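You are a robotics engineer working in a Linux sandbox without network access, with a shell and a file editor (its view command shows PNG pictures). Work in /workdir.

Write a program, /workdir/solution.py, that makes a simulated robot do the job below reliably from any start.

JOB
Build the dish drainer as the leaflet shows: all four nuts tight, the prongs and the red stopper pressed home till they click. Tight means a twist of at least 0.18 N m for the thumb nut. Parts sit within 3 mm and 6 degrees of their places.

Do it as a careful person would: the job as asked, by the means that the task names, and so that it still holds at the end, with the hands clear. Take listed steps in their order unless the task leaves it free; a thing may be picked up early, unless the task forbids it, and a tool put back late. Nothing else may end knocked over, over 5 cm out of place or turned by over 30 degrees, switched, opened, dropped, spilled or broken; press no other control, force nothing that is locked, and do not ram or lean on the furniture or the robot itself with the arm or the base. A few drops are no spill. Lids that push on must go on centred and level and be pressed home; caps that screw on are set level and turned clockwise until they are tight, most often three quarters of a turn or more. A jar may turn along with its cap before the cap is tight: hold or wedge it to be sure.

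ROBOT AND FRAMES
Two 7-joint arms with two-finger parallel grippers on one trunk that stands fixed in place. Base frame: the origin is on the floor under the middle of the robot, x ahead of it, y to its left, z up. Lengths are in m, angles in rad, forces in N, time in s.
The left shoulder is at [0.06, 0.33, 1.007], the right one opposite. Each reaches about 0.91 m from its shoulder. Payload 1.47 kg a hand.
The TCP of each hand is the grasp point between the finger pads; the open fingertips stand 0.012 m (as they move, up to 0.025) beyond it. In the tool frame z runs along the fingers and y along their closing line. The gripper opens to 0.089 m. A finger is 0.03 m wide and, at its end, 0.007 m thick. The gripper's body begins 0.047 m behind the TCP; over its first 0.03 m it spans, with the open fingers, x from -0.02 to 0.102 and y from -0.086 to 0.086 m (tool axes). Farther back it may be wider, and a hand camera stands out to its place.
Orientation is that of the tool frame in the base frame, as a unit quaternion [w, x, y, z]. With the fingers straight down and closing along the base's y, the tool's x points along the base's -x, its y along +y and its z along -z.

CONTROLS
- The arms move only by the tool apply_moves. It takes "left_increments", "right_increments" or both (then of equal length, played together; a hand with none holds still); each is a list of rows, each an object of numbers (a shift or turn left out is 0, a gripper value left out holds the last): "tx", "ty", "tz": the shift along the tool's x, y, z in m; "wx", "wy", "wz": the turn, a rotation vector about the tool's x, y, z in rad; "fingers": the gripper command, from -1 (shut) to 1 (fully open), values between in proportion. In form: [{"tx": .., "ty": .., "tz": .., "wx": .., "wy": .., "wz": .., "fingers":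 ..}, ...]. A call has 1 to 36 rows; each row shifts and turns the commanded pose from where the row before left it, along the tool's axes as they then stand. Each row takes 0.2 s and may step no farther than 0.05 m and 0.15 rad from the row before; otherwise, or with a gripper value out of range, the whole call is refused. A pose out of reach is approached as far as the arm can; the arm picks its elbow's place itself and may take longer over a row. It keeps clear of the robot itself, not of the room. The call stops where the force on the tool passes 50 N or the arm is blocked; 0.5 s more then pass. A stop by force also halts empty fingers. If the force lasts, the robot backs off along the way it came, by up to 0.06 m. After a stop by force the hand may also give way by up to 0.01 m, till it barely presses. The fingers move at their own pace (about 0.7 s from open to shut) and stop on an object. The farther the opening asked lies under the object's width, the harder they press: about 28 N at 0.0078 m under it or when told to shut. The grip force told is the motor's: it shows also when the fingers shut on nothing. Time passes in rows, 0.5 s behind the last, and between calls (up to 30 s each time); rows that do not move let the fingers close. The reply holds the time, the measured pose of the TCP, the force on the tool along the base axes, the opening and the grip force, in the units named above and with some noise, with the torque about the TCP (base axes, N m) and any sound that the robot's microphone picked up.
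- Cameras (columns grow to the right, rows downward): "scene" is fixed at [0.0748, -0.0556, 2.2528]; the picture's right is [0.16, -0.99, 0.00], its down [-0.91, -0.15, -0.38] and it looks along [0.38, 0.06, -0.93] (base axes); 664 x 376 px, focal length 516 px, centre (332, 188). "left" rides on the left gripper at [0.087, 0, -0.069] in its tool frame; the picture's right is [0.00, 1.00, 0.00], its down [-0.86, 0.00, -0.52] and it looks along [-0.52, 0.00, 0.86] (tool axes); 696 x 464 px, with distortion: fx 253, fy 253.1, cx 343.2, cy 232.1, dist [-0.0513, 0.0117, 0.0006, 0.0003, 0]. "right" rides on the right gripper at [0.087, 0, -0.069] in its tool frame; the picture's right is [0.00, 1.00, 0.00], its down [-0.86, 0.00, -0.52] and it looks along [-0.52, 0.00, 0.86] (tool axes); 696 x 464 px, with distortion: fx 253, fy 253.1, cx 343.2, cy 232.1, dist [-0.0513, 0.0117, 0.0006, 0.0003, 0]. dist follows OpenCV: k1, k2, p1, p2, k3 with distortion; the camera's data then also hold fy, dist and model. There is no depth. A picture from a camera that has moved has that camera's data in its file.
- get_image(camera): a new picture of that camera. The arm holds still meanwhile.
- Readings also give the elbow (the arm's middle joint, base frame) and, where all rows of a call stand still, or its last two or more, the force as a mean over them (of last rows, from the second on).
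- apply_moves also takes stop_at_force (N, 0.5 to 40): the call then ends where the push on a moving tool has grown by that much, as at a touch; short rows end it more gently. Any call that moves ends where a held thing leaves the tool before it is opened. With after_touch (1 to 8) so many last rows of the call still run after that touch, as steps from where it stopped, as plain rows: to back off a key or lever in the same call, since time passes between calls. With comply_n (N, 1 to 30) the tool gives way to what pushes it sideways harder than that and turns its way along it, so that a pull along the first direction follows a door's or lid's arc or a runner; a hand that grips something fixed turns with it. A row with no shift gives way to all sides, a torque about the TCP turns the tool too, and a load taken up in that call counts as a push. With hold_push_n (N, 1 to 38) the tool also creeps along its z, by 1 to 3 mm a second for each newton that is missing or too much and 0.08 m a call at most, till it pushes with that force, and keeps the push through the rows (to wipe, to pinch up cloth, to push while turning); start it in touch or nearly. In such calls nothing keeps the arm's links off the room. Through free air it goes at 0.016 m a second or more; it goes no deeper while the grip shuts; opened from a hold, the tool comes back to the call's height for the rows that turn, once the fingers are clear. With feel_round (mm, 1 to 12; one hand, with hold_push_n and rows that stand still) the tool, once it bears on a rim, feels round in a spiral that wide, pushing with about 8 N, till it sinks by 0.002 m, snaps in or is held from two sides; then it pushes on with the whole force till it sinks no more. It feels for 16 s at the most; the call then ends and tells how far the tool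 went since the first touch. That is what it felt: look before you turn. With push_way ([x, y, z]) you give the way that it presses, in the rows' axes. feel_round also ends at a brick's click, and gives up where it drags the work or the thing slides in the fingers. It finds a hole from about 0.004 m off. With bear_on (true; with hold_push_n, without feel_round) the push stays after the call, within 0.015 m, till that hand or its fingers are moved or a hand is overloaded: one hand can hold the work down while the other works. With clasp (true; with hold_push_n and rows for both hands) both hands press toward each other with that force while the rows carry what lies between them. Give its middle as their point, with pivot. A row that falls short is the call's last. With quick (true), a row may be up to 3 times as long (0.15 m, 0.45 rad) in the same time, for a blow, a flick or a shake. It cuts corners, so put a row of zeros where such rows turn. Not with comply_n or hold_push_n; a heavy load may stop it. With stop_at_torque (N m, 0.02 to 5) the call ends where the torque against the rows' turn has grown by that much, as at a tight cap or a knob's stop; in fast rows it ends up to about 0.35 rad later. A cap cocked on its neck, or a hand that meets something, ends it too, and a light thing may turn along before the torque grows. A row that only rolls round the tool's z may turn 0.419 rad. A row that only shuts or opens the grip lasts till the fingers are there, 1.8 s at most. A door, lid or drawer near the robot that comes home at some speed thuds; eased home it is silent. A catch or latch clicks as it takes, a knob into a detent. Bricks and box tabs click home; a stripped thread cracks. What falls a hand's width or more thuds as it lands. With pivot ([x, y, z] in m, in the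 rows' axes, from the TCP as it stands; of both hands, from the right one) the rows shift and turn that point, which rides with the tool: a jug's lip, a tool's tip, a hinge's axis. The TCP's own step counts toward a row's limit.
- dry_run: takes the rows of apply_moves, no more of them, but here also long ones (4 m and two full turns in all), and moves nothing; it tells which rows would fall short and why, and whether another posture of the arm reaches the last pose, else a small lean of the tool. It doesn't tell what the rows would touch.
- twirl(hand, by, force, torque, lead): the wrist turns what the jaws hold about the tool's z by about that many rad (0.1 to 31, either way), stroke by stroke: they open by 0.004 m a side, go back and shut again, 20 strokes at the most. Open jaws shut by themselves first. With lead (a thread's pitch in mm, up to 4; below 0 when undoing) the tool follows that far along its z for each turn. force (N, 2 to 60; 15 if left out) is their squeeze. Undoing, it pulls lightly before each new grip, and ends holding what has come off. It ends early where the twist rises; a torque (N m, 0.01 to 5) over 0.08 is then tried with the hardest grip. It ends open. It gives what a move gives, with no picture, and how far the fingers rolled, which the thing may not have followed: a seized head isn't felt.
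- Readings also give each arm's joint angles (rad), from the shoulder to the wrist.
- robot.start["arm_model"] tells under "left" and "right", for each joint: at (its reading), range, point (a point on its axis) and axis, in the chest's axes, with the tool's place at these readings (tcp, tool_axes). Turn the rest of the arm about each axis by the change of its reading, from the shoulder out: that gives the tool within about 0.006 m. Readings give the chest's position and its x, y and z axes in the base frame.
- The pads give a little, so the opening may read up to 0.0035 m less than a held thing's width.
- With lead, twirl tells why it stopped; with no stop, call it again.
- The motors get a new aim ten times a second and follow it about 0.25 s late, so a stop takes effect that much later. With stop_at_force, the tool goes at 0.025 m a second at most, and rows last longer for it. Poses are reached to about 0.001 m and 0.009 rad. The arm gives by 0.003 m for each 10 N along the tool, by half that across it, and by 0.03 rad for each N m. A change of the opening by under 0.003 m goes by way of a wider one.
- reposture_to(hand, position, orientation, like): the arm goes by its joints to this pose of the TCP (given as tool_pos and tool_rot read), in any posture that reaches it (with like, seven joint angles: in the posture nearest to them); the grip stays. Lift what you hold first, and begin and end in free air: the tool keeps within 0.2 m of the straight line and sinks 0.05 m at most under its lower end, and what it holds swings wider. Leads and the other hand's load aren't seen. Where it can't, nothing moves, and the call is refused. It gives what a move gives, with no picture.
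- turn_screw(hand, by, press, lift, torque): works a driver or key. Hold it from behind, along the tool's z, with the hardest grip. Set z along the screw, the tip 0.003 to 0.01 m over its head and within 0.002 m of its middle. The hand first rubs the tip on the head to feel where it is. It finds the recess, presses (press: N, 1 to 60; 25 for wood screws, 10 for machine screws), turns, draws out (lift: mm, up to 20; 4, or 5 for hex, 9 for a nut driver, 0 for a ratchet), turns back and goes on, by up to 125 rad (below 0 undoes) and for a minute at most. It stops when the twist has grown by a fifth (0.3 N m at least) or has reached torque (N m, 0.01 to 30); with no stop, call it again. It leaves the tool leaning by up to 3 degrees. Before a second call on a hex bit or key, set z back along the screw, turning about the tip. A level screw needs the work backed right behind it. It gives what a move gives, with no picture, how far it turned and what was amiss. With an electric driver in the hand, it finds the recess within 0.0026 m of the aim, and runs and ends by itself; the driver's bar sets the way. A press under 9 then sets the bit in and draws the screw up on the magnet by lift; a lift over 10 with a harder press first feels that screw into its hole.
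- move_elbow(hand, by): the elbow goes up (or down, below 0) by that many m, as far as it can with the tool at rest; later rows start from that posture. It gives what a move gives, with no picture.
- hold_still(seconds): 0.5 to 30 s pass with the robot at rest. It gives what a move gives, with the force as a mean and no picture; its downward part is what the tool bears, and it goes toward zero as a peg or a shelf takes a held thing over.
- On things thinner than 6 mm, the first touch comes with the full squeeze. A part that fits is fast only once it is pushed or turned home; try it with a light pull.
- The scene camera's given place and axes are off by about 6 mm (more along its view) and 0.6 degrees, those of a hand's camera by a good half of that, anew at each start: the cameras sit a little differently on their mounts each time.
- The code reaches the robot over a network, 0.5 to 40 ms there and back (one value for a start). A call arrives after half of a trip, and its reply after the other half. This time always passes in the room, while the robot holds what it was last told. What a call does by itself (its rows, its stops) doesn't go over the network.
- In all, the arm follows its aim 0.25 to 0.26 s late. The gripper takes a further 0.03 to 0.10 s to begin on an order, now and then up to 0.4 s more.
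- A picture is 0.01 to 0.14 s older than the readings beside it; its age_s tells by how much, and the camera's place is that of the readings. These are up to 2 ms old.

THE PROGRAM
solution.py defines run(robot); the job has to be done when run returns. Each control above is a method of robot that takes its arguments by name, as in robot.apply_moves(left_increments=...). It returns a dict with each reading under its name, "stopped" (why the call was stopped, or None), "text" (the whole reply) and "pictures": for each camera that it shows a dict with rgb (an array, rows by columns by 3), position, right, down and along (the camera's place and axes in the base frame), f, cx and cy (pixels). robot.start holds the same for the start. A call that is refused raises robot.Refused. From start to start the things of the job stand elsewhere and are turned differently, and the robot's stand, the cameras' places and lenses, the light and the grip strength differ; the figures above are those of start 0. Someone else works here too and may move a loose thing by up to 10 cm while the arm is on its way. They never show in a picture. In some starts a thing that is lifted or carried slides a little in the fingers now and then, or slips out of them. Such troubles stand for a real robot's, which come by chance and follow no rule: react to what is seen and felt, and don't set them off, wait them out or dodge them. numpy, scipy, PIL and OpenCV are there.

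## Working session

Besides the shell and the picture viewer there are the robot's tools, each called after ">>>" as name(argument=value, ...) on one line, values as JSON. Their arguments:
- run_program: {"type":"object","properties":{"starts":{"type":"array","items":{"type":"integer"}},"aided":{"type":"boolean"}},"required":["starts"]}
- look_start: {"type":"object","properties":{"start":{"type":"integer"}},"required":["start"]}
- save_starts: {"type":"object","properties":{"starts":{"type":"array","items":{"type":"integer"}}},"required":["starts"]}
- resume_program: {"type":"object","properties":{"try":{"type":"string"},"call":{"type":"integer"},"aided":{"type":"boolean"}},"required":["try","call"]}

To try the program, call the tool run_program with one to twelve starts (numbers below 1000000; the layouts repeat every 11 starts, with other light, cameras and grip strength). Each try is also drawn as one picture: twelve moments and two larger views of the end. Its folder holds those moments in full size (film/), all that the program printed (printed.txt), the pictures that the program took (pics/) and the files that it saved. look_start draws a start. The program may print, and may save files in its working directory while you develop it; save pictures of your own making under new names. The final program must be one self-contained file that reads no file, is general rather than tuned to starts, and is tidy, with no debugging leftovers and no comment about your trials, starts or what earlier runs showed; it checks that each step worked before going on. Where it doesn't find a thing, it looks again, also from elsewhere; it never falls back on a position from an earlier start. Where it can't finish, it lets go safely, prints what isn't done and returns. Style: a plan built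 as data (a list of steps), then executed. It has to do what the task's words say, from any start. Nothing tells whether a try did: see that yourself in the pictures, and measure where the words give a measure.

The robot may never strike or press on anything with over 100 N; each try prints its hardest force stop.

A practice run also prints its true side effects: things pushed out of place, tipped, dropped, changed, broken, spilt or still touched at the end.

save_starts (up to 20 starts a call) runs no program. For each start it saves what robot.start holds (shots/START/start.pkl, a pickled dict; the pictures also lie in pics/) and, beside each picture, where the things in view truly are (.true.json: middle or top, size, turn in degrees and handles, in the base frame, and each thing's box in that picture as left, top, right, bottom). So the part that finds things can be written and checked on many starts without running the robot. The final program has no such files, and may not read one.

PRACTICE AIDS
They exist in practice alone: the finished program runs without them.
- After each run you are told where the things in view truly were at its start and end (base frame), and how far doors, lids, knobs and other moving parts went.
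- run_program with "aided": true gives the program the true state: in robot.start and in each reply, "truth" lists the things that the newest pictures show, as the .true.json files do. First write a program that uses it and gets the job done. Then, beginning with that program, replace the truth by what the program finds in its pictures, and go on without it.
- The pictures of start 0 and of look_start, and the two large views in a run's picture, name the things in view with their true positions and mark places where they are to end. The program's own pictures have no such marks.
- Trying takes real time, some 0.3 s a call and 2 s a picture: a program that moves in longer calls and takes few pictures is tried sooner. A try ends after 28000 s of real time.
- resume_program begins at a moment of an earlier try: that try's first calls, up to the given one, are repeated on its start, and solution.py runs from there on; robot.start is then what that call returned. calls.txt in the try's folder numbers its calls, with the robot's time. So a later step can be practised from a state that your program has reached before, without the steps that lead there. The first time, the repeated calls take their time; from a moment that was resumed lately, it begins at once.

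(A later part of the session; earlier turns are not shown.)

```bash
cd /workdir; cat src/a_geom.py src/b_view.py src/c_parts.py
```

```text
"""Builds the dish drainer in the leaflet's order: rails, nuts, hoops, stopper, cups, prongs."""
from collections import namedtuple
from functools import lru_cache

import cv2
import numpy as np
from scipy.ndimage import map_coordinates
from scipy.spatial.transform import Rotation

# ---------------------------------------------------------------------------- geometry
# A pose is a 4 x 4 matrix. Lengths are in m and angles in rad.

MM = 0.001
UP = np.array([0.0, 0.0, 1.0])
TABLE = 0.74


def pose(position=(0, 0, 0), rotvec=(0, 0, 0)):
    out = np.eye(4)
    out[:3, :3] = cv2.Rodrigues(np.array(rotvec, float))[0]
    out[:3, 3] = position
    return out


def shift(x=0.0, y=0.0, z=0.0):
    return pose((x, y, z))


def upright(position, yaw=0.0):
    return pose(position, (0, 0, yaw))


def spin(yaw):
    return pose(rotvec=(0, 0, yaw))


def inverse(frame):
    return np.linalg.inv(frame)


def apply(frame, points):
    return np.asarray(points, float) @ frame[:3, :3].T + frame[:3, 3]


def rotvec_of(frame):
    return Rotation.from_matrix(frame[:3, :3]).as_rotvec()


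def yaw_of(frame):
    return np.arctan2(frame[1, 0], frame[0, 0])


def tilt_of(frame):
    return np.arccos(np.clip(frame[2, 2], -1, 1))


def wrap(angle):
    return (angle + np.pi) % (2 * np.pi) - np.pi


def norm(vectors):
    return np.linalg.norm(vectors, axis=-1)


def unit(vectors):
    return vectors / np.maximum(norm(vectors), 1e-12)[..., None]


def circle(count):
    angles = np.linspace(0, 2 * np.pi, count, endpoint=False)
    return np.c_[np.cos(angles), np.sin(angles), np.zeros(count)]


def box(xs, ys, zs):
    return np.array([(x, y, z) for x in xs for y in ys for z in zs], float)


def nudged(frame, step):
    """The pose shifted by step[:3] and turned about its own origin by step[3:], along the base axes."""
    out = pose(rotvec=step[3:6]) @ frame
    out[:3, 3] = frame[:3, 3] + step[:3]
    return out


def difference(goal, start):
    """The step that nudged() needs to take start to goal."""
    return np.r_[goal[:3, 3] - start[:3, 3], rotvec_of(goal @ inverse(start))]


def tool_pose(position, yaw, lean=0.0):
    """Fingers down with the camera on the side yaw; lean swings the fingertips toward that side."""
    return upright(position, yaw) @ pose(rotvec=(0, -lean, 0)) @ pose(rotvec=(np.pi, 0, 0))


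# ---------------------------------------------------------------------------- the gripper's shape

FULLY_OPEN = 88.7 * MM
FINGER_HALF_WIDTH = 15.5 * MM


def fingertip(opening):
    """How far the fingertips stand beyond the TCP: they swing on links 55 mm long."""
    return np.sqrt(0.055 ** 2 - (opening / 2 - 0.0089) ** 2) - 0.0297


def finger_blocks(opening):
    """The corners of the fingers and of their links, in tool axes."""
    inner, tip, wide = opening / 2, fingertip(opening), (-FINGER_HALF_WIDTH, FINGER_HALF_WIDTH)
    end = box(wide, (inner, inner + 0.007), [tip])
    root = box(wide, (inner, inner + 0.014), [tip - 0.037])
    knuckle = box(wide, (inner, inner + 0.036), [tip - 0.056])
    hinge = box(wide, (0.008, 0.075), [-0.06])
    return [np.vstack(faces) * [1, side, 1] for faces in ((end, root), (root, knuckle), (knuckle, hinge))
            for side in (1, -1)]


# ---------------------------------------------------------------------------- pictures

CAMERA_IN_TOOL = np.array([[0, -0.8562, -0.5167, 0.0868],
                           [1, 0, 0, 0],
                           [0, -0.5167, 0.8562, -0.0693],
                           [0, 0, 0, 1]])
WOOD = np.array([150.0, 105.0, 65.0], np.float32)


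class Camera:
    """What is learnt about a hand camera: its offset from its stated place, and its colour balance."""

    def __init__(self):
        self.mount = np.eye(4)
        self.balance = np.ones(3, np.float32)


class View:
    """A picture from a hand camera."""

    def __init__(self, picture, camera, opening):
        self.raw = np.asarray(picture["rgb"])
        self.height, self.width = self.raw.shape[:2]
        axes = np.c_[picture["right"], picture["down"], picture["along"]]
        self.stated = pose(picture["position"], Rotation.from_matrix(axes).as_rotvec())
        self.lens = np.array([[picture["f"], 0, picture["cx"] - 0.5],
                              [0, picture.get("fy", picture["f"]), picture["cy"] - 0.5],
                              [0, 0, 1.0]])
        self.distortion = np.array(picture.get("dist", np.zeros(5)), float)
        self.camera, self.opening = camera, opening

    @property
    def rgb(self):
        return self.raw * self.camera.balance

    @property
    def frame(self):
        return self.stated @ self.camera.mount

    @property
    def eye(self):
        return self.frame[:3, 3]

    @property
    def tool(self):
        return self.stated @ inverse(CAMERA_IN_TOOL)

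    def project(self, points):
        local = apply(inverse(self.frame), points)
        depth = np.maximum(local[..., 2], 1e-3)
        x, y = local[..., 0] / depth, local[..., 1] / depth
        r2 = np.minimum(x * x + y * y, 5.0)
        k1, k2, p1, p2, k3 = self.distortion
        gain = 1 + r2 * (k1 + r2 * (k2 + r2 * k3)) + np.clip(2 * (p1 * y + p2 * x), -0.01, 0.01)
        return np.stack([(x * gain + p2 * r2) * self.lens[0, 0] + self.lens[0, 2],
                         (y * gain + p1 * r2) * self.lens[1, 1] + self.lens[1, 2]], -1)

    def clear(self, things=(), margin=4):
        """A mask of the pixels that neither the gripper nor any of these things cover."""
        mask = np.pad(np.ones((self.height - 4, self.width - 4), np.uint8), 2)
        mask[int(self.project(apply(self.tool, [0.033, 0, -0.047]))[1]):] = 0
        pieces = [apply(self.tool, block) for block in finger_blocks(self.opening)]
        for piece in pieces + [piece for thing in things for piece in thing.pieces]:
            if ((piece - self.eye) @ self.frame[:3, 2]).min() > 5 * MM:
                hull = cv2.convexHull(self.project(piece).round().astype(np.int32))
                cv2.fillConvexPoly(mask, hull, 0)
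                cv2.polylines(mask, [hull], True, 0, 2 * margin)
        return mask


class Grid:
    """Square cells over the table; a map on it has x along its columns and y along its rows."""

    def __init__(self, low, high, cell):
        self.low, self.cell = np.array(low[:2], float), cell
        self.size = 4 * np.ceil((np.array(high[:2]) - self.low) / (4 * cell)).astype(int)
        self.shape = tuple(self.size[::-1])

    def cells(self, points):
        return np.rint((np.asarray(points)[..., :2] - self.low) / self.cell).astype(np.int32)

    def points(self, cells, z):
        flat = self.low + self.cell * np.asarray(cells, float)
        return np.concatenate([flat, np.full(flat.shape[:-1] + (1,), z)], -1)

    def read(self, layer, points):
        cells = np.clip(self.cells(points), 0, self.size - 1)
        return layer[cells[..., 1], cells[..., 0]]

    def overhead(self, view, image, z):
        """The image laid flat on the plane at height z; it is zero where the view doesn't show that plane."""
        points = self.points(np.dstack(np.meshgrid(*(np.arange(1.5, count, 4) for count in self.size))), z)
        pixels = cv2.resize(view.project(points).astype(np.float32), None, fx=4, fy=4)
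        return cv2.remap(image, np.clip(pixels, -9, 9999), None, cv2.INTER_LINEAR)


def sample(image, pixels, order=1):
    return map_coordinates(image, [pixels[..., 1], pixels[..., 0]], order=order)


def hull_outline(view, pieces, spacing=2.5):
    """Points on the outline of a union of convex point sets, and their outward directions in the picture."""
    hulls = []
    for piece in pieces:
        pixels = view.project(piece)
        order = cv2.convexHull(pixels.astype(np.float32), returnPoints=False)[:, 0]
        along = np.roll(pixels[order], -1, 0) - pixels[order]
        hulls.append((piece[order], pixels[order], norm(along), unit(along)[:, ::-1] * [1, -1]))
    points, outward = [], []
    for index, (corners, _, lengths, normals) in enumerate(hulls):
        ends = np.cumsum(lengths)
        stations = np.linspace(0, ends[-1], int(np.clip(ends[-1] / spacing, 1, 200)), endpoint=False)
        side = np.searchsorted(ends, stations)
        rest = ((ends[side] - stations) / np.maximum(lengths[side], 1e-9))[:, None]
        spots = corners[side] * rest + np.roll(corners, -1, 0)[side] * (1 - rest)
        probes = view.project(spots) + 1.5 * normals[side]
        keep = np.ones(len(spots), bool)
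        for other, (_, pixels, _, others) in enumerate(hulls):
            if other != index:
                keep &= (probes @ others.T - (pixels * others).sum(1)).max(1) > 0
        points.append(spots[keep])
        outward.append(normals[side][keep])
    return np.vstack(points), np.vstack(outward)


def edge_outline(view, points, tangents, normals):
    """The same for given edges, each with its direction and its outward side in space."""
    pixels = view.project(points)
    across = unit(view.project(points + 1e-4 * tangents) - pixels)[:, ::-1] * [1, -1]
    side = np.sign(((view.project(points + 1e-4 * normals) - pixels) * across).sum(1))
    return points, across * side[:, None]


def find_edges(image, clear, pixels, outward, reach):
    """For each outline point: how far out (px) the image falls most steeply, how steeply, and whether it shows."""
    offsets = np.arange(-reach - 1.5, reach + 1.6, 0.5)
    probes = pixels[:, None] + offsets[:, None] * outward[:, None]
    profile, shown = sample(image, probes), sample(clear, probes, 0) > 0
    shown, offsets = shown[:, :-4] & shown[:, 4:], offsets[2:-2]
    fall = (profile[:, :-4] - profile[:, 4:]) * shown
    peak = (fall[:, 1:-1] >= fall[:, :-2]) & (fall[:, 1:-1] >= fall[:, 2:]) & shown[:, :-2] & shown[:, 2:]
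    best = 1 + np.argmax(fall[:, 1:-1] * peak * (1 - 0.5 * (offsets[1:-1] / reach) ** 2), 1)
    rows = np.arange(len(best))
    before, here, after = fall[rows, best - 1], fall[rows, best], fall[rows, best + 1]
    found = offsets[best] + 0.25 * np.clip((after - before) / np.maximum(2 * here - before - after, 1e-6), -1, 1)
    return found, np.where(peak[rows, best - 1], here, 0), shown[:, len(offsets) // 2]


# ---------------------------------------------------------------------------- the parts
# A part's frame has its origin in the middle of its foot and z up as it stands in the drainer.


def chroma(rgb):
    return np.log((rgb[..., ::2] + 6) / (rgb[..., 1:2] + 6))


def likeness(rgb, colour, tolerance):
    """Near 1 where a pixel has the hue and saturation of colour, whatever its brightness."""
    return np.exp(-((chroma(rgb) - chroma(np.float32(colour))) ** 2).sum(-1) / (2 * tolerance ** 2))


def darkness(rgb, size):
    """Near 1 on dark patches that are less than size pixels wide."""
    level = np.log(rgb[..., 0] + 10)
    return np.minimum(cv2.morphologyEx(level, cv2.MORPH_BLACKHAT, np.ones((size, size), np.uint8)), 1)


def paleness(rgb):
    """1 on grey or white, 0 on wood."""
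    return np.clip((0.6 - np.log((rgb[..., 0] + 6) / (rgb[..., 2] + 6))) / 0.25, 0, 1)


def ring_edge(centre, radius, side=1):
    """Points, directions and normals along a level circle; the normals point in if side is -1."""
    spokes = circle(max(10, int(2 * np.pi * radius / (2.5 * MM))))
    return np.array([np.add(centre, radius * spokes), np.cross(UP, spokes), side * spokes])


def straight_edge(start, end, normal):
    points = np.linspace(start, end, int(norm(np.subtract(end, start)) / (4 * MM)))
    return np.array(np.broadcast_arrays(points, unit(points[1] - points[0]), np.array(normal, float)))


def placed_edges(view, frame, edges):
    return edge_outline(view, apply(frame, edges[0]), *(edges[1:] @ frame[:3, :3].T))


class Kind:
    """A kind of thing.

    pieces are convex point sets that make up its body, period is the turn after which it looks the same, and rests
    are the ways it can lie on a table. Along its outline the picture falls in channel; evidence() is high at its
    inside probes and low at its outside ones. It meets its seat at the height entry, and is in place once it is
    less than slack over it."""

    period, cell, count, least_score, least_match = 2 * np.pi, 2 * MM, 1, 0.25, 0.55
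    rests, spread = [np.eye(4)], np.array([4 * MM, 4 * MM, 0, 0, 0, 0.05])
    leans, offsets = (0.0, 0.15, -0.15, 0.3, -0.3, 0.45, -0.45, 0.6), (0.0,)
    gap, slack, clicks = 10 * MM, 2 * MM, False

    def grip(self, lean, offset):
        """The tool's pose in the part's frame."""
        low = max(self.grip_height, 2.5 * MM + FINGER_HALF_WIDTH * abs(np.sin(lean)))
        return tool_pose((offset, 0, low), 0, lean) @ shift(z=self.grip_depth - fingertip(self.width))

    def outlines(self, view, frame):
        return [(self.channel, *hull_outline(view, [apply(frame, piece) for piece in self.pieces]))]

    def probes(self, rest):
        return apply(rest, self.inside), apply(rest, self.outside)


class Base(Kind):
    name, cell, channel, least_match = "base", 4 * MM, (0, 0.3, 0.7), 0.5
    half = np.array([170, 120]) * MM
    floor, rim_top, post_top, stud_top, ring_top, drain_top, peg_top = np.array([8, 20, 20, 49, 17, 16, 21]) * MM
    studs = np.array([(-146, 82), (74, 82), (-146, -28), (74, -28)]) * MM
    rings = np.array([(127, 72), (127, -10)]) * MM
    pegs = np.array([(40, -86), (-40, -86), (-120, -86)]) * MM
    drain = np.array([127, -86]) * MM

    def __init__(self):
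        self.pieces = [box(*np.outer(self.half, (-1, 1)), (0, self.floor))]
        edges, inside, outside = [], [], []
        for out in circle(4):
            along = np.cross(UP, out)
            middle = out * np.r_[self.half, 0] + self.rim_top * UP
            ends = middle + np.outer((-1, 1), along * np.r_[self.half, 0])
            short = ends + np.outer((20 * MM, -20 * MM), along)
            edges += [straight_edge(*short, out), straight_edge(*(short - 3 * MM * out), -out)]
            inside.append(np.linspace(*short, 7) - 10 * MM * out)
            outside.append(np.linspace(*short, 7) + 10 * MM * out)
            wall = np.vstack([ends, ends - 3 * MM * out])
            self.pieces.append(np.vstack([wall, wall * [1, 1, 0]]))
        rounds = [(ring, self.ring_top, 31.6, 28.1) for ring in self.rings] + [(self.drain, self.drain_top, 11.7, 8.1)]
        for centre, top, outer, inner in rounds:
            edges += [ring_edge((*centre, top), outer * MM), ring_edge((*centre, top), inner * MM, -1)]
        rounds += [(stud, top, radius, 0) for stud in self.studs for top, radius in ((self.post_top, 11), (self.stud_top, 3))]
        rounds += [(peg, self.peg_top, 3.5, 0) for peg in self.pegs]
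        for centre, top, outer, _ in rounds:
            self.pieces.append(np.vstack([circle(16) * outer * MM + (*centre, z) for z in (0, top)]))
        self.edges, self.inside, self.outside = np.hstack(edges), np.vstack(inside), np.vstack(outside)

    def evidence(self, rgb):
        return paleness(rgb)

    def outlines(self, view, frame):
        return [(self.channel, *placed_edges(view, frame, self.edges))]


class Leaflet(Kind):
    """Its origin is the middle of its lower edge, and it leans back toward +x."""

    name, cell, channel, least_match = "leaflet", 4 * MM, (0, 0, 1), 0.7
    half_width, length, slope = 0.21, 0.297, np.array([0.5, 0, 0.866])

    def __init__(self):
        rungs = [box([0], (-self.half_width, self.half_width), [0]) + rise * self.slope
                 for rise in np.linspace(0, self.length, 25)]
        self.pieces = [np.vstack(pair) for pair in zip(rungs, rungs[1:])]
        self.edges = np.hstack([straight_edge(*rungs[0], -self.slope),
                                straight_edge(rungs[0][0], rungs[12][0], (0, -1, 0)),
                                straight_edge(rungs[0][1], rungs[12][1], (0, 1, 0))])
        points, _, normals = self.edges[:, ::8]
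        self.inside, self.outside = points - 14 * MM * normals, points + 14 * MM * normals

    def evidence(self, rgb):
        return paleness(rgb)

    def outlines(self, view, frame):
        return [(self.channel, *placed_edges(view, frame, self.edges))]


class Rail(Kind):
    name, count, period, channel, least_score = "rail", 2, np.pi, (0.7, 0, -1), 0.15
    length, width, height, entry, grip_height, grip_depth = np.array([250, 22, 16, 29, 3, 0]) * MM
    offsets = np.array([0, 30, -30, 60, -60]) * MM
    holes = np.array([-75, -45, -15, 15, 45, 75]) * MM

    def __init__(self):
        self.pieces = [box((-self.length / 2, self.length / 2), (-self.width / 2, self.width / 2), (0, self.height))]
        self.inside = box(np.r_[-110 * MM, self.holes, 110 * MM], [0], [self.height])
        self.outside = (self.inside[1:] + self.inside[:-1]) / 2
        self.edges = np.hstack([ring_edge(centre, 3.3 * MM) for centre in self.inside])

    def evidence(self, rgb):
        return darkness(rgb, 17)

    def outlines(self, view, frame):
        return super().outlines(view, frame) + [((-1, 0, 0), *placed_edges(view, frame, self.edges))]


class Hoop(Kind):
    name, count, period, channel = "hoop", 6, np.pi, (-1, 0, 0)
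    half_span, top, bend, width, height = np.array([55, 85.3, 25.5, 4.6, 87.6]) * MM
    entry, slack, gap, grip_height, grip_depth = np.array([12, 5, 7, 85.3, 13]) * MM
    rests = [pose((0, 0, 3 * MM), (lean, 0, 0)) for lean in (-0.06, 0.06)]
    spread = np.array([4 * MM, 4 * MM, 0, 0.04, 0, 0.05])

    def __init__(self):
        knee = np.array([self.half_span, 0, self.top - self.bend])
        arc = knee + self.bend * (circle(32)[:8, [0, 2, 1]] - [1, 0, 0])
        side = np.vstack([np.linspace([self.half_span, 0, 0], knee, 12, endpoint=False), arc,
                          np.linspace([self.half_span - self.bend, 0, self.top], [2.5 * MM, 0, self.top], 6)])
        self.wire = np.vstack([side, side[::-1] * [-1, 1, 1]])
        ball = np.vstack([np.eye(3), -np.eye(3)]) * self.width / 2
        joints = self.wire[[0, 12, 15, 17, 20, 31, 34, 36, 39, 51]]
        self.pieces = [np.vstack([start + ball, end + ball]) for start, end in zip(joints, joints[1:])]
        self.inside = self.wire[[5, 11, 16, 20, 23, 28, 31, 35, 40, 46]]
        self.outside = np.vstack([self.inside[3:7] + (0, side * 10 * MM, 0) for side in (-1, 1)])

    def evidence(self, rgb):
        return darkness(rgb, 17)

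    def outlines(self, view, frame):
        wire = apply(frame, self.wire[1:-1])
        along = unit(np.gradient(wire, axis=0))
        aside = unit(np.cross(along, wire - view.eye))
        return [(self.channel, *edge_outline(view, wire + side * self.width / 2, along, side)) for side in (aside, -aside)]


class Turned(Kind):
    """A round part, whose profiles give (height, radius) pairs in mm for each of its pieces."""

    period, offsets, spread = 0.0, np.array([0, 8, -8]) * MM, np.array([4 * MM, 4 * MM, 0, 0, 0, 0])

    def __init__(self):
        self.pieces = [np.vstack([circle(32) * radius + z * UP for z, radius in profile]) * MM
                       for profile in self.profiles]
        spokes = np.vstack([circle(4) * 0.3 * self.width, [0, 0, 0]])
        self.inside = np.vstack([spokes + share * self.height * UP for share in (0.25, 0.9)])

    def evidence(self, rgb):
        return likeness(rgb, self.colour, 0.1 + 0.25 * norm(chroma(np.float32(self.colour))))

    def probes(self, rest):
        body = apply(rest, np.vstack(self.pieces)) * [1, 1, 0]
        return apply(rest, self.inside), body[np.argmax(circle(12) @ body.T, 1)] + 9 * MM * circle(12)


class Nut(Turned):
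    name, count, colour, channel, least_match = "nut", 4, (38, 36, 35), (-1, 0, 0), 0.35
    profiles = [[(0, 13.2), (16, 13.2)]]
    width, height, entry, slack, grip_height, grip_depth = np.array([26, 16, 13, 9.5, 3, 0]) * MM

    def evidence(self, rgb):
        return darkness(rgb, 91) * likeness(rgb, self.colour, 0.3)


class Stopper(Turned):
    name, colour, channel, clicks, least_match = "stopper", (149, 43, 30), (0.5, -1, 0), True, 0.5
    profiles = [[(0, 7.5), (7, 7.5)], [(7, 12), (16, 12)]]
    width, height, entry, grip_height, grip_depth = np.array([24, 16, 7, 8.5, 0]) * MM


class GreenCup(Turned):
    name, colour, channel = "green cup", (53, 73, 54), (-1, 1, 0)
    profiles = [[(0, 27), (88, 27)]]
    width, height, entry, grip_height, grip_depth = np.array([54, 88, 9, 68, 14]) * MM


class PinkCup(GreenCup):
    name, colour, channel = "pink cup", (110, 52, 53), (0.5, -1, 0.5)


class Prong(Turned):
    name, count, colour, channel, clicks = "prong", 3, (39, 62, 50), (-1, 0.5, 0.3), True
    profiles = [[(0, 14), (4, 14)], [(4, 7.5), (81, 6.6), (85, 4.8), (87, 1)]]
    width, height, entry, grip_height, grip_depth = np.array([15, 87, 13, 66, 14]) * MM


BASE, LEAFLET = Base(), Leaflet()
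PARTS = RAIL, HOOP, GREEN_CUP, PINK_CUP, PRONG, STOPPER, NUT = \
    Rail(), Hoop(), GreenCup(), PinkCup(), Prong(), Stopper(), Nut()


class Thing:
    """A thing as last seen. match is the share of its outline that showed; seat is its place once it is built in."""

    def __init__(self, kind, frame, score=0.0):
        self.kind, self.frame, self.score, self.match, self.seat = kind, frame, score, 0.0, None

    @property
    def position(self):
        return self.frame[:3, 3]

    @property
    def pieces(self):
        return [apply(self.frame, piece) for piece in self.kind.pieces]

    @property
    def footprint(self):
        return cv2.convexHull(np.vstack(self.pieces)[:, :2].astype(np.float32))[:, 0]

    def adopt(self, sighting):
        """Takes the pose of a new sighting, without swapping ends."""
        swapped = self.kind.period == np.pi and self.frame[:3, 0] @ sighting.frame[:3, 0] < 0
        self.frame, self.match = sighting.frame @ spin(np.pi * swapped), sighting.match

    def overlaps(self, other):
        shared = cv2.intersectConvexConvex(self.footprint / MM, other.footprint / MM)[0]
        smaller = min(cv2.contourArea(thing.footprint / MM) for thing in (self, other))
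        return shared > 0.3 * smaller or norm(self.position - other.position) < 15 * MM
```

```bash
cd /workdir; cat src/d_vision.py src/e_world.py
```

```text
# ---------------------------------------------------------------------------- finding things

WORK_AREA = ((0.12, -0.8), (1.1, 0.8))
MOUNT_SPREAD = np.array([3 * MM, 3 * MM, 5 * MM, 0.005, 0.005, 0.005])


def balance_colours(camera, views):
    """Scales the colours so that the table top looks the same in any light."""
    samples = np.vstack([Grid(view.eye - 0.3, view.eye + 0.3, 6 * MM)
                        .overhead(view, view.raw * view.clear()[..., None], TABLE).reshape(-1, 3) for view in views])
    samples = samples[samples.min(1) > 15].astype(np.float32)
    warmth = np.log(samples[:, 0] / samples[:, 2])
    typical = np.percentile(warmth, 85)
    for _ in range(5):
        wooden = np.abs(warmth - typical) < 0.15
        typical = np.median(warmth[wooden])
    camera.balance = WOOD / np.median(samples[wooden], 0)


def slopes(view, points, outward, about):
    """How far out (px) each outline point goes for a unit shift or turn along the axes of the frame about."""
    axes, arms = about[:3, :3].T, points - about[:3, 3]
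    motions = np.concatenate([np.broadcast_to(axes[:, None], (3,) + arms.shape), np.cross(axes[:, None], arms)])
    return ((view.project(points + 1e-5 * motions) - view.project(points)) * outward).sum(2).T / 1e-5


def fit(thing, views, spread=None, about=None, reaches=(6, 5, 4, 3, 2, 2), hidden_by=(), cameras=()):
    """Moves a thing until its outline lies on edges, and notes in thing.match how much of it does.

    spread is how far it may be expected to shift and turn along the axes of the frame about. The mounts of the
    given cameras are corrected along with it."""
    spread = thing.kind.spread if spread is None else spread
    about = upright(thing.position, yaw_of(thing.frame)) if about is None else about
    relative, masks, images = inverse(about) @ thing.frame, [view.clear(hidden_by) for view in views], {}
    scale = np.concatenate([spread] + [MOUNT_SPREAD] * len(cameras))
    state = np.concatenate([np.zeros(6)] + [difference(camera.mount, np.eye(4)) / MOUNT_SPREAD for camera in cameras])
    for reach in reaches:
        stiffness, pull, matched, counted = np.eye(len(state)), -state, 0, 0
        for view, mask in zip(views, masks):
            for channel, points, outward in thing.kind.outlines(view, thing.frame):
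                if (view, channel) not in images:
                    images[view, channel] = view.rgb @ np.float32(channel)
                found, fall, shown = find_edges(images[view, channel], mask, view.project(points), outward, reach)
                rows = np.zeros((len(points), len(state)))
                rows[:, :6] = slopes(view, points, outward, about)
                if view.camera in cameras:
                    first = 6 + 6 * cameras.index(view.camera)
                    rows[:, first:first + 6] = -slopes(view, points, outward, view.frame)
                rows *= scale
                weights = shown * np.clip(fall / 20, 0, 1) ** 2 / (1 + (4 * found / reach) ** 2)
                stiffness, pull = stiffness + rows.T * weights @ rows, pull + rows.T @ (weights * found)
                matched, counted = matched + np.sum(shown & (fall > 6) & (np.abs(found) < 1)), counted + shown.sum()
        state = state + np.linalg.solve(stiffness, pull)
        steps = [pose(step[:3], step[3:]) for step in (state * scale).reshape(-1, 6)]
        thing.frame = about @ steps[0] @ relative
        for camera, step in zip(cameras, steps[1:]):
            camera.mount = step
    thing.match = matched / max(counted, 15)
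    return thing


def sweep(kind, rest, views, area, floor, count):
    """The likeliest things of a kind that rest within the area, going by all the views together."""
    inside, outside = kind.probes(rest)
    probes = np.vstack([inside, outside])
    signs = np.r_[np.full(len(inside), 1 / len(inside)), np.full(len(outside), -1 / len(outside))]
    margin = int(norm(probes[:, :2]).max() / kind.cell) + 2
    grid = Grid(np.subtract(area[0], margin * kind.cell), np.add(area[1], margin * kind.cell), kind.cell)
    images = []
    for view in views:
        shown = view.clear().astype(np.float32)
        images.append(np.dstack([kind.evidence(view.rgb) * shown, shown]).astype(np.float32))
    levels, layers = np.rint(probes[:, 2] / kind.cell).astype(int), {}
    for level in set(levels):
        total, seen = cv2.split(sum(grid.overhead(view, image, floor + level * kind.cell)
                                    for view, image in zip(views, images)))
        layers[level] = cv2.GaussianBlur(total / np.maximum(seen, 1), (0, 0), 0.7)
    period = kind.period if tilt_of(rest) < 0.3 else 2 * np.pi
    yaws = np.linspace(0, period, 1 + int(period * margin / 2), endpoint=False)
    rows, columns = np.subtract(grid.shape, 2 * margin)
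    peaks = []
    for yaw in yaws:
        score = np.zeros((rows, columns), np.float32)
        offsets = margin + np.rint(apply(spin(yaw), probes)[:, :2] / kind.cell).astype(int)
        for (u, v), level, sign in zip(offsets, levels, signs):
            score = cv2.scaleAdd(layers[level][v:v + rows, u:u + columns], sign, score)
        tops = np.argwhere((score > kind.least_score) & (score >= cv2.dilate(score, np.ones((7, 7), np.uint8))))
        peaks += [(score[v, u], u + margin, v + margin, yaw) for v, u in tops]
    chosen = []
    for score, u, v, yaw in sorted(peaks, reverse=True)[:4000]:
        spot = grid.points((u, v), floor)
        if all(norm(spot - other) > 6 * kind.cell or 0.4 < abs(yaw - turn) < period - 0.4 for _, other, turn in chosen):
            chosen.append((score, spot, yaw))
        if len(chosen) == count:
            break
    return [Thing(kind, upright(spot, yaw) @ rest, score) for score, spot, yaw in chosen]


def nearest_views(thing, views, count):
    probes = apply(thing.frame, thing.kind.inside)
    showing = [view for view in views if sample(view.clear(), view.project(probes), 0).mean() > 0.4]
    return sorted(showing, key=lambda view: norm(view.eye - thing.position))[:count]


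# ---------------------------------------------------------------------------- what stands on the table

TRAY_FLOOR, TRAY_RIM, HOLDER_TOP = TABLE + np.array([4, 12.5, 26]) * MM
MARGINS = np.array([0, 2, 4, 8, 14]) * MM


def disc(radius):
    return cv2.getStructuringElement(cv2.MORPH_ELLIPSE, (2 * int(round(radius)) + 1,) * 2)


def patches(mask, width):
    """The outlines of the patches in a mask that are at least so many cells wide."""
    mask = cv2.morphologyEx(mask.astype(np.uint8), cv2.MORPH_OPEN, np.ones((width, width), np.uint8))
    return [outline[:, 0] for outline in cv2.findContours(mask, cv2.RETR_EXTERNAL, cv2.CHAIN_APPROX_NONE)[0]]


def around(point, distance):
    return point[:2] - distance, point[:2] + distance


class World:
    """The things that have been seen, and maps of the table: floor bears things, ground adds rims and walls."""

    def __init__(self):
        self.grid = Grid((0.0, -0.9), (1.2, 0.9), 2 * MM)
        self.base, self.leaflet, self.parts = None, None, []
        self.table = np.ones(self.grid.shape, np.uint8)
        self.floor = np.full(self.grid.shape, (TABLE + TRAY_FLOOR) / 2, np.float32)
        self.ground = self.floor.copy()

    @property
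    def things(self):
        return [thing for thing in (self.base, self.leaflet) if thing] + self.parts

    def loose(self, kind):
        return [thing for thing in self.parts if thing.kind is kind and thing.seat is None]

    def seated(self, seat):
        return next((thing for thing in self.parts if thing.seat is seat), None)

    def move_base(self, frame):
        self.base.frame = frame
        for thing in self.parts:
            if thing.seat is not None:
                thing.frame = frame @ thing.seat

    def floor_at(self, point):
        if np.all(np.abs(apply(inverse(self.base.frame), point)[:2]) < BASE.half):
            return TABLE + BASE.floor
        return float(self.grid.read(self.floor, point))

    def behind_leaflet(self, point):
        x, y, _ = apply(inverse(self.leaflet.frame), point)
        return x > 0 and abs(y) < LEAFLET.half_width

    def paint(self, layer, points, value):
        cells = ((points[:, :2] - self.grid.low) / self.grid.cell * 16).round().astype(np.int32)
        cv2.fillConvexPoly(layer, cv2.convexHull(cells), float(value), shift=4)

    def map_table(self, views):
        """Tells the table from the trays on it and the space around it, by where wood shows."""
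        layers = []
        for view in views:
            rgb, clear = view.rgb, view.clear(self.things, 3)
            wood = (likeness(rgb, WOOD, 0.16) > 0.5) & (rgb[..., 0] > 50)
            layers.append(self.grid.overhead(view, np.dstack([wood * clear, clear]).astype(np.float32), TRAY_RIM))
        wooden, seen = cv2.split(sum(layers))
        bare = patches(wooden > np.maximum(0.7 * seen, 1.5), 9)
        middle = self.grid.cells(self.base.position)
        corners = np.vstack([patch for patch in bare if norm(patch - middle).min() * self.grid.cell < 0.58])
        self.table[:] = 0
        cv2.fillConvexPoly(self.table, cv2.boxPoints(cv2.minAreaRect(corners)).round().astype(np.int32), 1)
        distances = [cv2.distanceTransform(1 - known.astype(np.uint8), cv2.DIST_L2, 3)
                     for known in (wooden > 0.9, (wooden <= 0.9) & (seen > 1.5))]
        covered, trays = (distances[1] < distances[0]) * self.table, np.zeros_like(self.table)
        for thing in (self.base, self.leaflet):
            self.paint(covered, 1.05 * thing.footprint - 0.05 * thing.footprint.mean(0), 0)
        for patch in patches(covered, 45):
            if not self.behind_leaflet(self.grid.points(patch.mean(0), TABLE)):
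                cv2.fillConvexPoly(trays, cv2.convexHull(patch), 1)
        self.floor[:] = np.where(cv2.erode(trays, disc(4)), TRAY_FLOOR, TABLE)
        self.ground[:] = np.where(trays > cv2.erode(trays, disc(2)), TRAY_RIM, self.floor)
        for hoop in self.loose(HOOP):
            for foot in HOOP.wire[[0, -1]]:
                self.paint(self.ground, apply(hoop.frame, foot + box((-11, 11), (-22, 22), [0]) * MM), HOLDER_TOP)
        rows = np.flatnonzero(self.table.any(1))
        self.ground[:rows[0] + 20] = self.ground[rows[-1] + 20:] = TABLE + 1

    def heights(self, without=()):
        """A map of how high everything but these things reaches."""
        layer = np.zeros_like(self.ground)
        pieces = [piece for thing in self.things if thing not in without for piece in thing.pieces]
        for piece in sorted(pieces, key=lambda points: points[:, 2].max()):
            self.paint(layer, piece, piece[:, 2].max())
        return np.maximum(layer, self.ground)

    def obstacles(self, without=()):
        """That map, widened by each of the MARGINS in turn."""
        layer = self.heights(without)
        return np.dstack([cv2.dilate(layer, disc(margin / self.grid.cell)) for margin in MARGINS])

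    def room(self, obstacles, points):
        """How many of the MARGINS these points keep; 0 means that they touch something."""
        return int(np.all(points[:, 2:] > self.grid.read(obstacles, points), 0).sum())

    def spot(self, kind, views, area):
        """The loose things of a kind that the views show within the area, the clearest first."""
        others = [thing for thing in self.parts if thing.seat is not None or (thing.kind is not kind and thing.match)]
        candidates, found = [], []
        for rest in kind.rests:
            for thing in sweep(kind, rest, views, area, TRAY_FLOOR, kind.count + 5):
                if self.grid.read(self.table, thing.footprint).any() and not self.behind_leaflet(thing.position):
                    thing.frame[2, 3] += self.floor_at(thing.position) - TRAY_FLOOR
                    candidates.append(fit(thing, nearest_views(thing, views, 5), reaches=(8, 6, 4, 3, 2, 2)))
        for thing in sorted(candidates, key=lambda candidate: -candidate.score * candidate.match):
            if thing.match > kind.least_match and not any(thing.overlaps(other) for other in others + found):
                if norm(apply(inverse(self.base.frame), thing.position)[:2] - BASE.drain) > 15 * MM or kind is not NUT:
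                    found.append(thing)
        return found[:kind.count]

    def update(self, views, area, kinds=PARTS):
        """Brings the loose parts within the area up to date. One that doesn't show keeps its place, with no match."""
        for kind in kinds:
            known = self.loose(kind)
            missing = kind.count - sum(thing.kind is kind for thing in self.parts)
            lost = [thing for thing in known if np.all((area[0] < thing.position[:2]) & (thing.position[:2] < area[1]))]
            lost += [thing for thing in known if not thing.match and thing not in lost]
            if not lost and not missing:
                continue
            for thing in lost:
                thing.match = 0.0
            strangers = []
            for new in self.spot(kind, views, area):
                old = next((thing for thing in known if norm(thing.position - new.position) < 12 * MM), None)
                if old:
                    old.adopt(new)
                else:
                    strangers.append(new)
            for new in strangers:
                lost = [thing for thing in lost if not thing.match]
                if missing:
                    self.parts.append(new)
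                    missing -= 1
                elif lost and (new.match > 0.65 or len(views) > 2):
                    min(lost, key=lambda thing: norm(thing.position - new.position)).adopt(new)
```

```bash
cd /workdir; cat src/f_arm.py src/g_plan.py
```

```text
# ---------------------------------------------------------------------------- arms

WRIST_BEHIND, WRIST_ASIDE = 0.247, 0.076
WRIST_NEAREST, WRIST_FARTHEST = 0.175, 0.638
ROLL_LIMIT = 2.5


class Trouble(Exception):
    """A step went wrong in a way that a fresh attempt may mend."""


class Arm:
    """One arm with its gripper and camera. aim is the commanded pose, tool the measured one."""

    def __init__(self, robot, side):
        self.robot, self.side, self.reply = robot, side, robot.start
        self.sign = 1 if side == "left" else -1
        self.shoulder = np.add(robot.start["chest position"], robot.start["arm_model"][side]["point"][0])
        self.rest = tool_pose([0.33, 0.36 * self.sign, TABLE + 0.33], -0.3 * self.sign)
        self.aim = self.tool
        self.camera = Camera()
        self.sounds = ""

    def read(self, name):
        return np.array(self.reply[f"{self.side}_{name}"])

    @property
    def tool(self):
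        return pose(self.read("tool_pos"), Rotation.from_quat(np.roll(self.read("tool_rot"), -1)).as_rotvec())

    @property
    def opening(self):
        return float(self.read("width"))

    @property
    def clicked(self):
        return "snap" in self.sounds or "click" in self.sounds

    def look(self):
        return View(self.robot.get_image(camera=self.side)["pictures"][self.side], self.camera, self.opening)

    def bearing(self, tool):
        """The direction from the shoulder to the wrist."""
        x, y, _ = tool[:3, 3] - WRIST_BEHIND * tool[:3, 2] - self.shoulder
        return np.arctan2(y, x)

    def stretch(self, tool):
        """The distance from the shoulder to the wrist's middle joint."""
        line = tool[:3, 3] - WRIST_BEHIND * tool[:3, 2] - self.shoulder
        along = line @ tool[:3, 2]
        return np.hypot(along, norm(line - along * tool[:3, 2]) - WRIST_ASIDE)

    def roll(self, tool):
        """About how far the last joint stands from its middle."""
        x, y, _ = (tool[:3, 3] - self.shoulder) @ tool[:3, :3]
        return np.arctan2(y, x)

    def reaches(self, tool):
        return (WRIST_NEAREST < self.stretch(tool) < WRIST_FARTHEST and abs(self.roll(tool)) < ROLL_LIMIT
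                and self.sign * (tool[1, 3] + 0.1 * tool[1, 0]) > -0.12 - 0.25 * tool[0, 3])

    def between(self, start, goal, step=0.045):
        """Poses a row apart that lead to goal without winding up the wrist or passing close by the shoulder."""
        ends = []
        for tool in (start, goal):
            yaw, pitch, bank = Rotation.from_matrix(tool[:3, :3] * [1, -1, -1]).as_euler("ZYX")
            bearing = self.bearing(tool)
            ends.append(np.r_[tool[:3, 3] - self.shoulder, bearing + wrap(yaw - bearing), pitch, bank])
        change = ends[1] - ends[0]
        count = int(max(norm(change[:3]) / step, np.abs(change[3:]).sum() / 0.14)) + 1
        nearest = min(norm(ends[0][:2]), norm(ends[1][:2]), 0.28)
        poses = []
        for state in np.linspace(*ends, count + 1)[1:]:
            state[0] = max(state[0], np.sqrt(max(nearest ** 2 - state[1] ** 2, 0)))
            poses.append(tool_pose(state[:3] + self.shoulder, state[3], -state[4]) @ pose(rotvec=(state[5], 0, 0)))
        longest = norm(np.diff([tool[:3, 3] for tool in [start] + poses], axis=0)).max()
        return poses if longest < 0.049 else self.between(start, goal, 0.8 * step)

    def send(self, rows, **options):
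        """Plays rows and tells whether they were stopped."""
        self.reply = self.robot.apply_moves(**{f"{self.side}_increments": rows}, **options)
        self.sounds += str(self.reply.get("heard", ""))
        if self.reply["stopped"] or "hold_push_n" in options or "out of reach" in self.reply["text"]:
            self.aim = self.tool
        return bool(self.reply["stopped"])

    def follow(self, poses, opening=None, **options):
        for first in range(0, len(poses), 36):
            rows = []
            for goal in poses[first:first + 36]:
                change, self.aim = inverse(self.aim) @ goal, goal
                values = np.r_[change[:3, 3], rotvec_of(change)].round(7).tolist()
                rows.append(dict(zip(("tx", "ty", "tz", "wx", "wy", "wz"), values)))
            if opening is not None:
                rows[0].update(fingers_row(opening))
            if self.send(rows, **options) or "out of reach" in self.reply["text"]:
                return True
        return False

    def go(self, *goals, opening=None, step=0.045):
        """Moves through free air."""
        poses = [self.aim]
        for goal in goals:
            poses += self.between(poses[-1], goal, step)
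        if self.follow(poses[1:] + poses[-1:], opening) and norm(difference(goals[-1], self.tool)[:3]) > 4 * MM:
            raise Trouble(f"the {self.side} arm fell short: {self.reply['stopped'] or 'out of reach'}")

    def settle(self, goal, heights=(5 * MM, 2.5 * MM, 0.0)):
        """Comes down on goal in small steps, each of which takes out most of the remaining error."""
        for height in heights:
            error = difference(shift(z=height) @ goal, self.tool) * [0.8, 0.8, 1, 0.8, 0.8, 0.8]
            self.follow(self.between(self.aim, nudged(self.aim, error)))

    def feel(self, goal, force, step=2 * MM):
        """Moves slowly toward goal and tells whether something pushed back on the way."""
        return self.follow(self.between(self.aim, goal, step), stop_at_force=force)

    def twist(self, angle, step=0.4, **options):
        """Rolls the tool clockwise about its own axis and tells whether that was stopped."""
        count = int(abs(angle) / step) + 1
        return self.follow([self.aim @ spin(angle * (row + 1) / count) for row in range(count)], **options)

    def grip(self, opening):
        self.send([fingers_row(opening)])

    def untwist(self):
        """Brings the elbow back into the plane of the arm if it has wandered far from there."""
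        joints, tool = self.read("joint angles"), self.tool
        if max(abs(joints[2]), abs(joints[4])) < 1.5 and abs(joints[6]) < 2.95:
            return
        like = [-self.sign * self.bearing(tool), 0.0, 0.0, 1.8, 0.0, 1.3, self.sign * self.roll(tool)]
        try:
            self.reply = self.robot.reposture_to(hand=self.side, position=self.read("tool_pos").tolist(),
                                                 orientation=self.read("tool_rot").tolist(),
                                                 like=[float(angle) for angle in like])
        except self.robot.Refused:
            return
        self.aim = self.tool


def fingers_row(opening):
    return {"fingers": float(np.clip(2 * opening / FULLY_OPEN - 1, -1, 1))}


# ---------------------------------------------------------------------------- choosing grips and ways

CARRY_HEIGHT = TABLE + 0.125
RELEASE_GAP = 5 * MM
FLUTE = np.pi / 6
Carry = namedtuple("Carry", "cost arm thing grip opening target")


def lattice(corners, spacing):
    """Points on the faces of a block whose corners are ordered as box() orders them."""
    block = corners.reshape(2, 2, 2, 3)
    for axis in range(3):
        count = int(norm(np.diff(block, axis=axis)).max() / spacing) + 2
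        block = np.linspace(block.take(0, axis), block.take(1, axis), count, axis=axis)
    surface = np.ones(block.shape[:3], bool)
    surface[1:-1, 1:-1, 1:-1] = False
    return block[surface]


@lru_cache(maxsize=64)
def gripper_points(opening):
    """Points on the fingers, the gripper's body, the camera and the wrist, in tool axes."""
    fingers = finger_blocks(opening)
    body = [box((-38, 38), (-66, 66), (-150, -58)) * MM, box((38, 120), (-25, 25), (-110, -54)) * MM]
    return np.vstack([lattice(block, 4 * MM) for block in fingers[:2]]
                     + [lattice(block, 9 * MM) for block in fingers[2:] + body]
                     + [lattice(box((-50, 50), (-50, 50), (-300, -150)) * MM, 30 * MM)])


def raised(tool, points):
    """The tool's pose, lifted until these points on it pass over everything that stands on the table."""
    return shift(z=max(0.0, CARRY_HEIGHT - apply(tool, points)[:, 2].min())) @ tool


def best_turn(world, obstacles, arm, kind, frame, grip, opening):
    """Of the turns that leave a part at frame looking the same, the one that suits the grip best, and its cost."""
    best = np.inf, None
    for turn in np.arange(0, 2 * np.pi - 0.01, kind.period or np.pi / 12):
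        tool = frame @ spin(turn) @ grip
        if tool[2, 2] < -0.3 and abs(tool[2, 1]) < 0.2 and arm.reaches(tool) \
                and arm.reaches(shift(z=CARRY_HEIGHT - frame[2, 3]) @ tool):
            room = world.room(obstacles, apply(tool, gripper_points(opening)))
            cost = (np.inf, 8, 3, 1, 0.3, 0)[room] + 0.1 * arm.roll(tool) ** 2 + 30 * max(arm.stretch(tool) - 0.6, 0)
            best = min(best, (cost, spin(turn)), key=lambda option: option[0])
    return best


def plan_carry(world, arms, thing, target, obstacles=None):
    """The easiest way for one arm to take a thing to target, or None. grip is the tool's pose in the thing's frame."""
    kind, best = thing.kind, None
    obstacles = world.obstacles([thing]) if obstacles is None else obstacles
    for effort, lean, offset, gap in sorted((2.5 * abs(lean) + 0.4 * bool(offset) + 30 * abs(offset) + 1.5 * tight,
                                             lean, offset, kind.gap * (1 - 0.5 * tight))
                                            for lean in kind.leans for offset in kind.offsets for tight in (0, 1)):
        for arm in arms:
            if best and effort > best.cost:
                return best
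            grip = kind.grip(lean, offset)
            taking, take = best_turn(world, obstacles, arm, kind, thing.frame, grip, kind.width + 2 * gap)
            if take is None:
                continue
            leaving, leave = best_turn(world, obstacles, arm, kind, target, grip, kind.width + 2 * RELEASE_GAP)
            if leave is not None and (best is None or effort + taking + leaving < best.cost):
                best = Carry(effort + taking + leaving, arm, thing, take @ grip, kind.width + 2 * gap,
                             target @ leave @ inverse(take))
    return best


def free_places(world, thing, near, keep_out=()):
    """Poses where a thing can stand with room around it, the nearest to the given point first."""
    heights = world.heights([thing])
    taken = ((heights > world.floor + 1 * MM) | (world.table == 0)).astype(np.uint8)
    for corners in keep_out:
        world.paint(taken, corners, 1)
    room = cv2.distanceTransform(1 - taken, cv2.DIST_L2, 3) * world.grid.cell
    spots = box(np.arange(0.25, 0.8, 0.02), np.arange(-0.5, 0.5, 0.02), [TABLE])
    places = []
    for spot in spots[np.argsort(norm(spots[:, :2] - near[:2]))]:
        for yaw in (0, np.pi / 2) if thing.kind.period else (0,):
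            place = upright((*spot[:2], world.floor_at(spot)), yaw)
            spare = world.grid.read(room, apply(place, thing.kind.inside)).min()
            if spare > 30 * MM and all(norm(spot - other[:3, 3]) > 0.05 for other in places):
                places.append(place)
    return places


def plan_strokes(world, arm, nut):
    """The widest range of yaws, in whole flutes, through which the arm can turn a nut: where it starts, and its size."""
    obstacles, points = world.obstacles([nut]), gripper_points(NUT.width + 2 * RELEASE_GAP)
    centre = nut.position + (4.5 * MM + fingertip(NUT.width)) * UP
    best, run = (0.0, 0), 0
    for yaw in arm.bearing(tool_pose(centre, 0)) + FLUTE * np.arange(-4.5, 5):
        tool = tool_pose(centre, yaw)
        free = arm.reaches(shift(z=0.04) @ tool) and world.room(obstacles, apply(tool, points)) >= 4
        run = run + 1 if free else 0
        if run - 1 > best[1]:
            best = yaw, run - 1
    return tool_pose(centre, best[0]), best[1] * FLUTE


def plan_drag(world, arms):
    """Where the base has to stand so that an upright hand reaches every stud and rail, as far as there is room."""
    spots = np.array([(x, y, 0.11) for x, y in np.vstack([BASE.studs, BASE.studs.reshape(2, 2, 2).mean(1)])])
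    frame, rim = world.base.frame, BASE.edges[0]
    for _ in range(30):
        if all(any(arm.stretch(tool_pose(spot, 0)) < WRIST_FARTHEST - 6 * MM for arm in arms)
               for spot in apply(frame, spots)):
            break
        nearer = shift(x=-5 * MM) @ frame
        if world.grid.read(world.ground, apply(nearer, rim)).max() > TABLE + 1 * MM \
                or not world.grid.read(world.table, apply(nearer, 0.78 * rim)).all():
            break
        frame = nearer
    return frame


def plan_rim_grip(world, arms, goal, opening):
    """An arm, and a grip on the base's near rim in the base's frame, that can slide the base to goal."""
    obstacles, options = world.obstacles(), []
    out = min(circle(4), key=lambda side: world.base.frame[0, :3] @ side)
    for offset in np.arange(-0.09, 0.1, 0.015):
        point = out * (np.r_[BASE.half, 0] - 1.5 * MM) + offset * np.cross(UP, out) + (11 * MM + fingertip(0.004)) * UP
        for side in (-1, 1):
            grip = tool_pose(point, np.arctan2(out[1], out[0]) + side * np.pi / 2)
            room = world.room(obstacles, apply(world.base.frame @ grip, gripper_points(opening)))
            options += [(10 * abs(offset) - room, arm, grip) for arm in arms if room
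                        and all(arm.reaches(shift(z=0.11) @ frame @ grip) for frame in (world.base.frame, goal))]
    if not options:
        raise Trouble("no hand can get at the base's rim")
    return min(options, key=lambda option: option[0])[1:]
```

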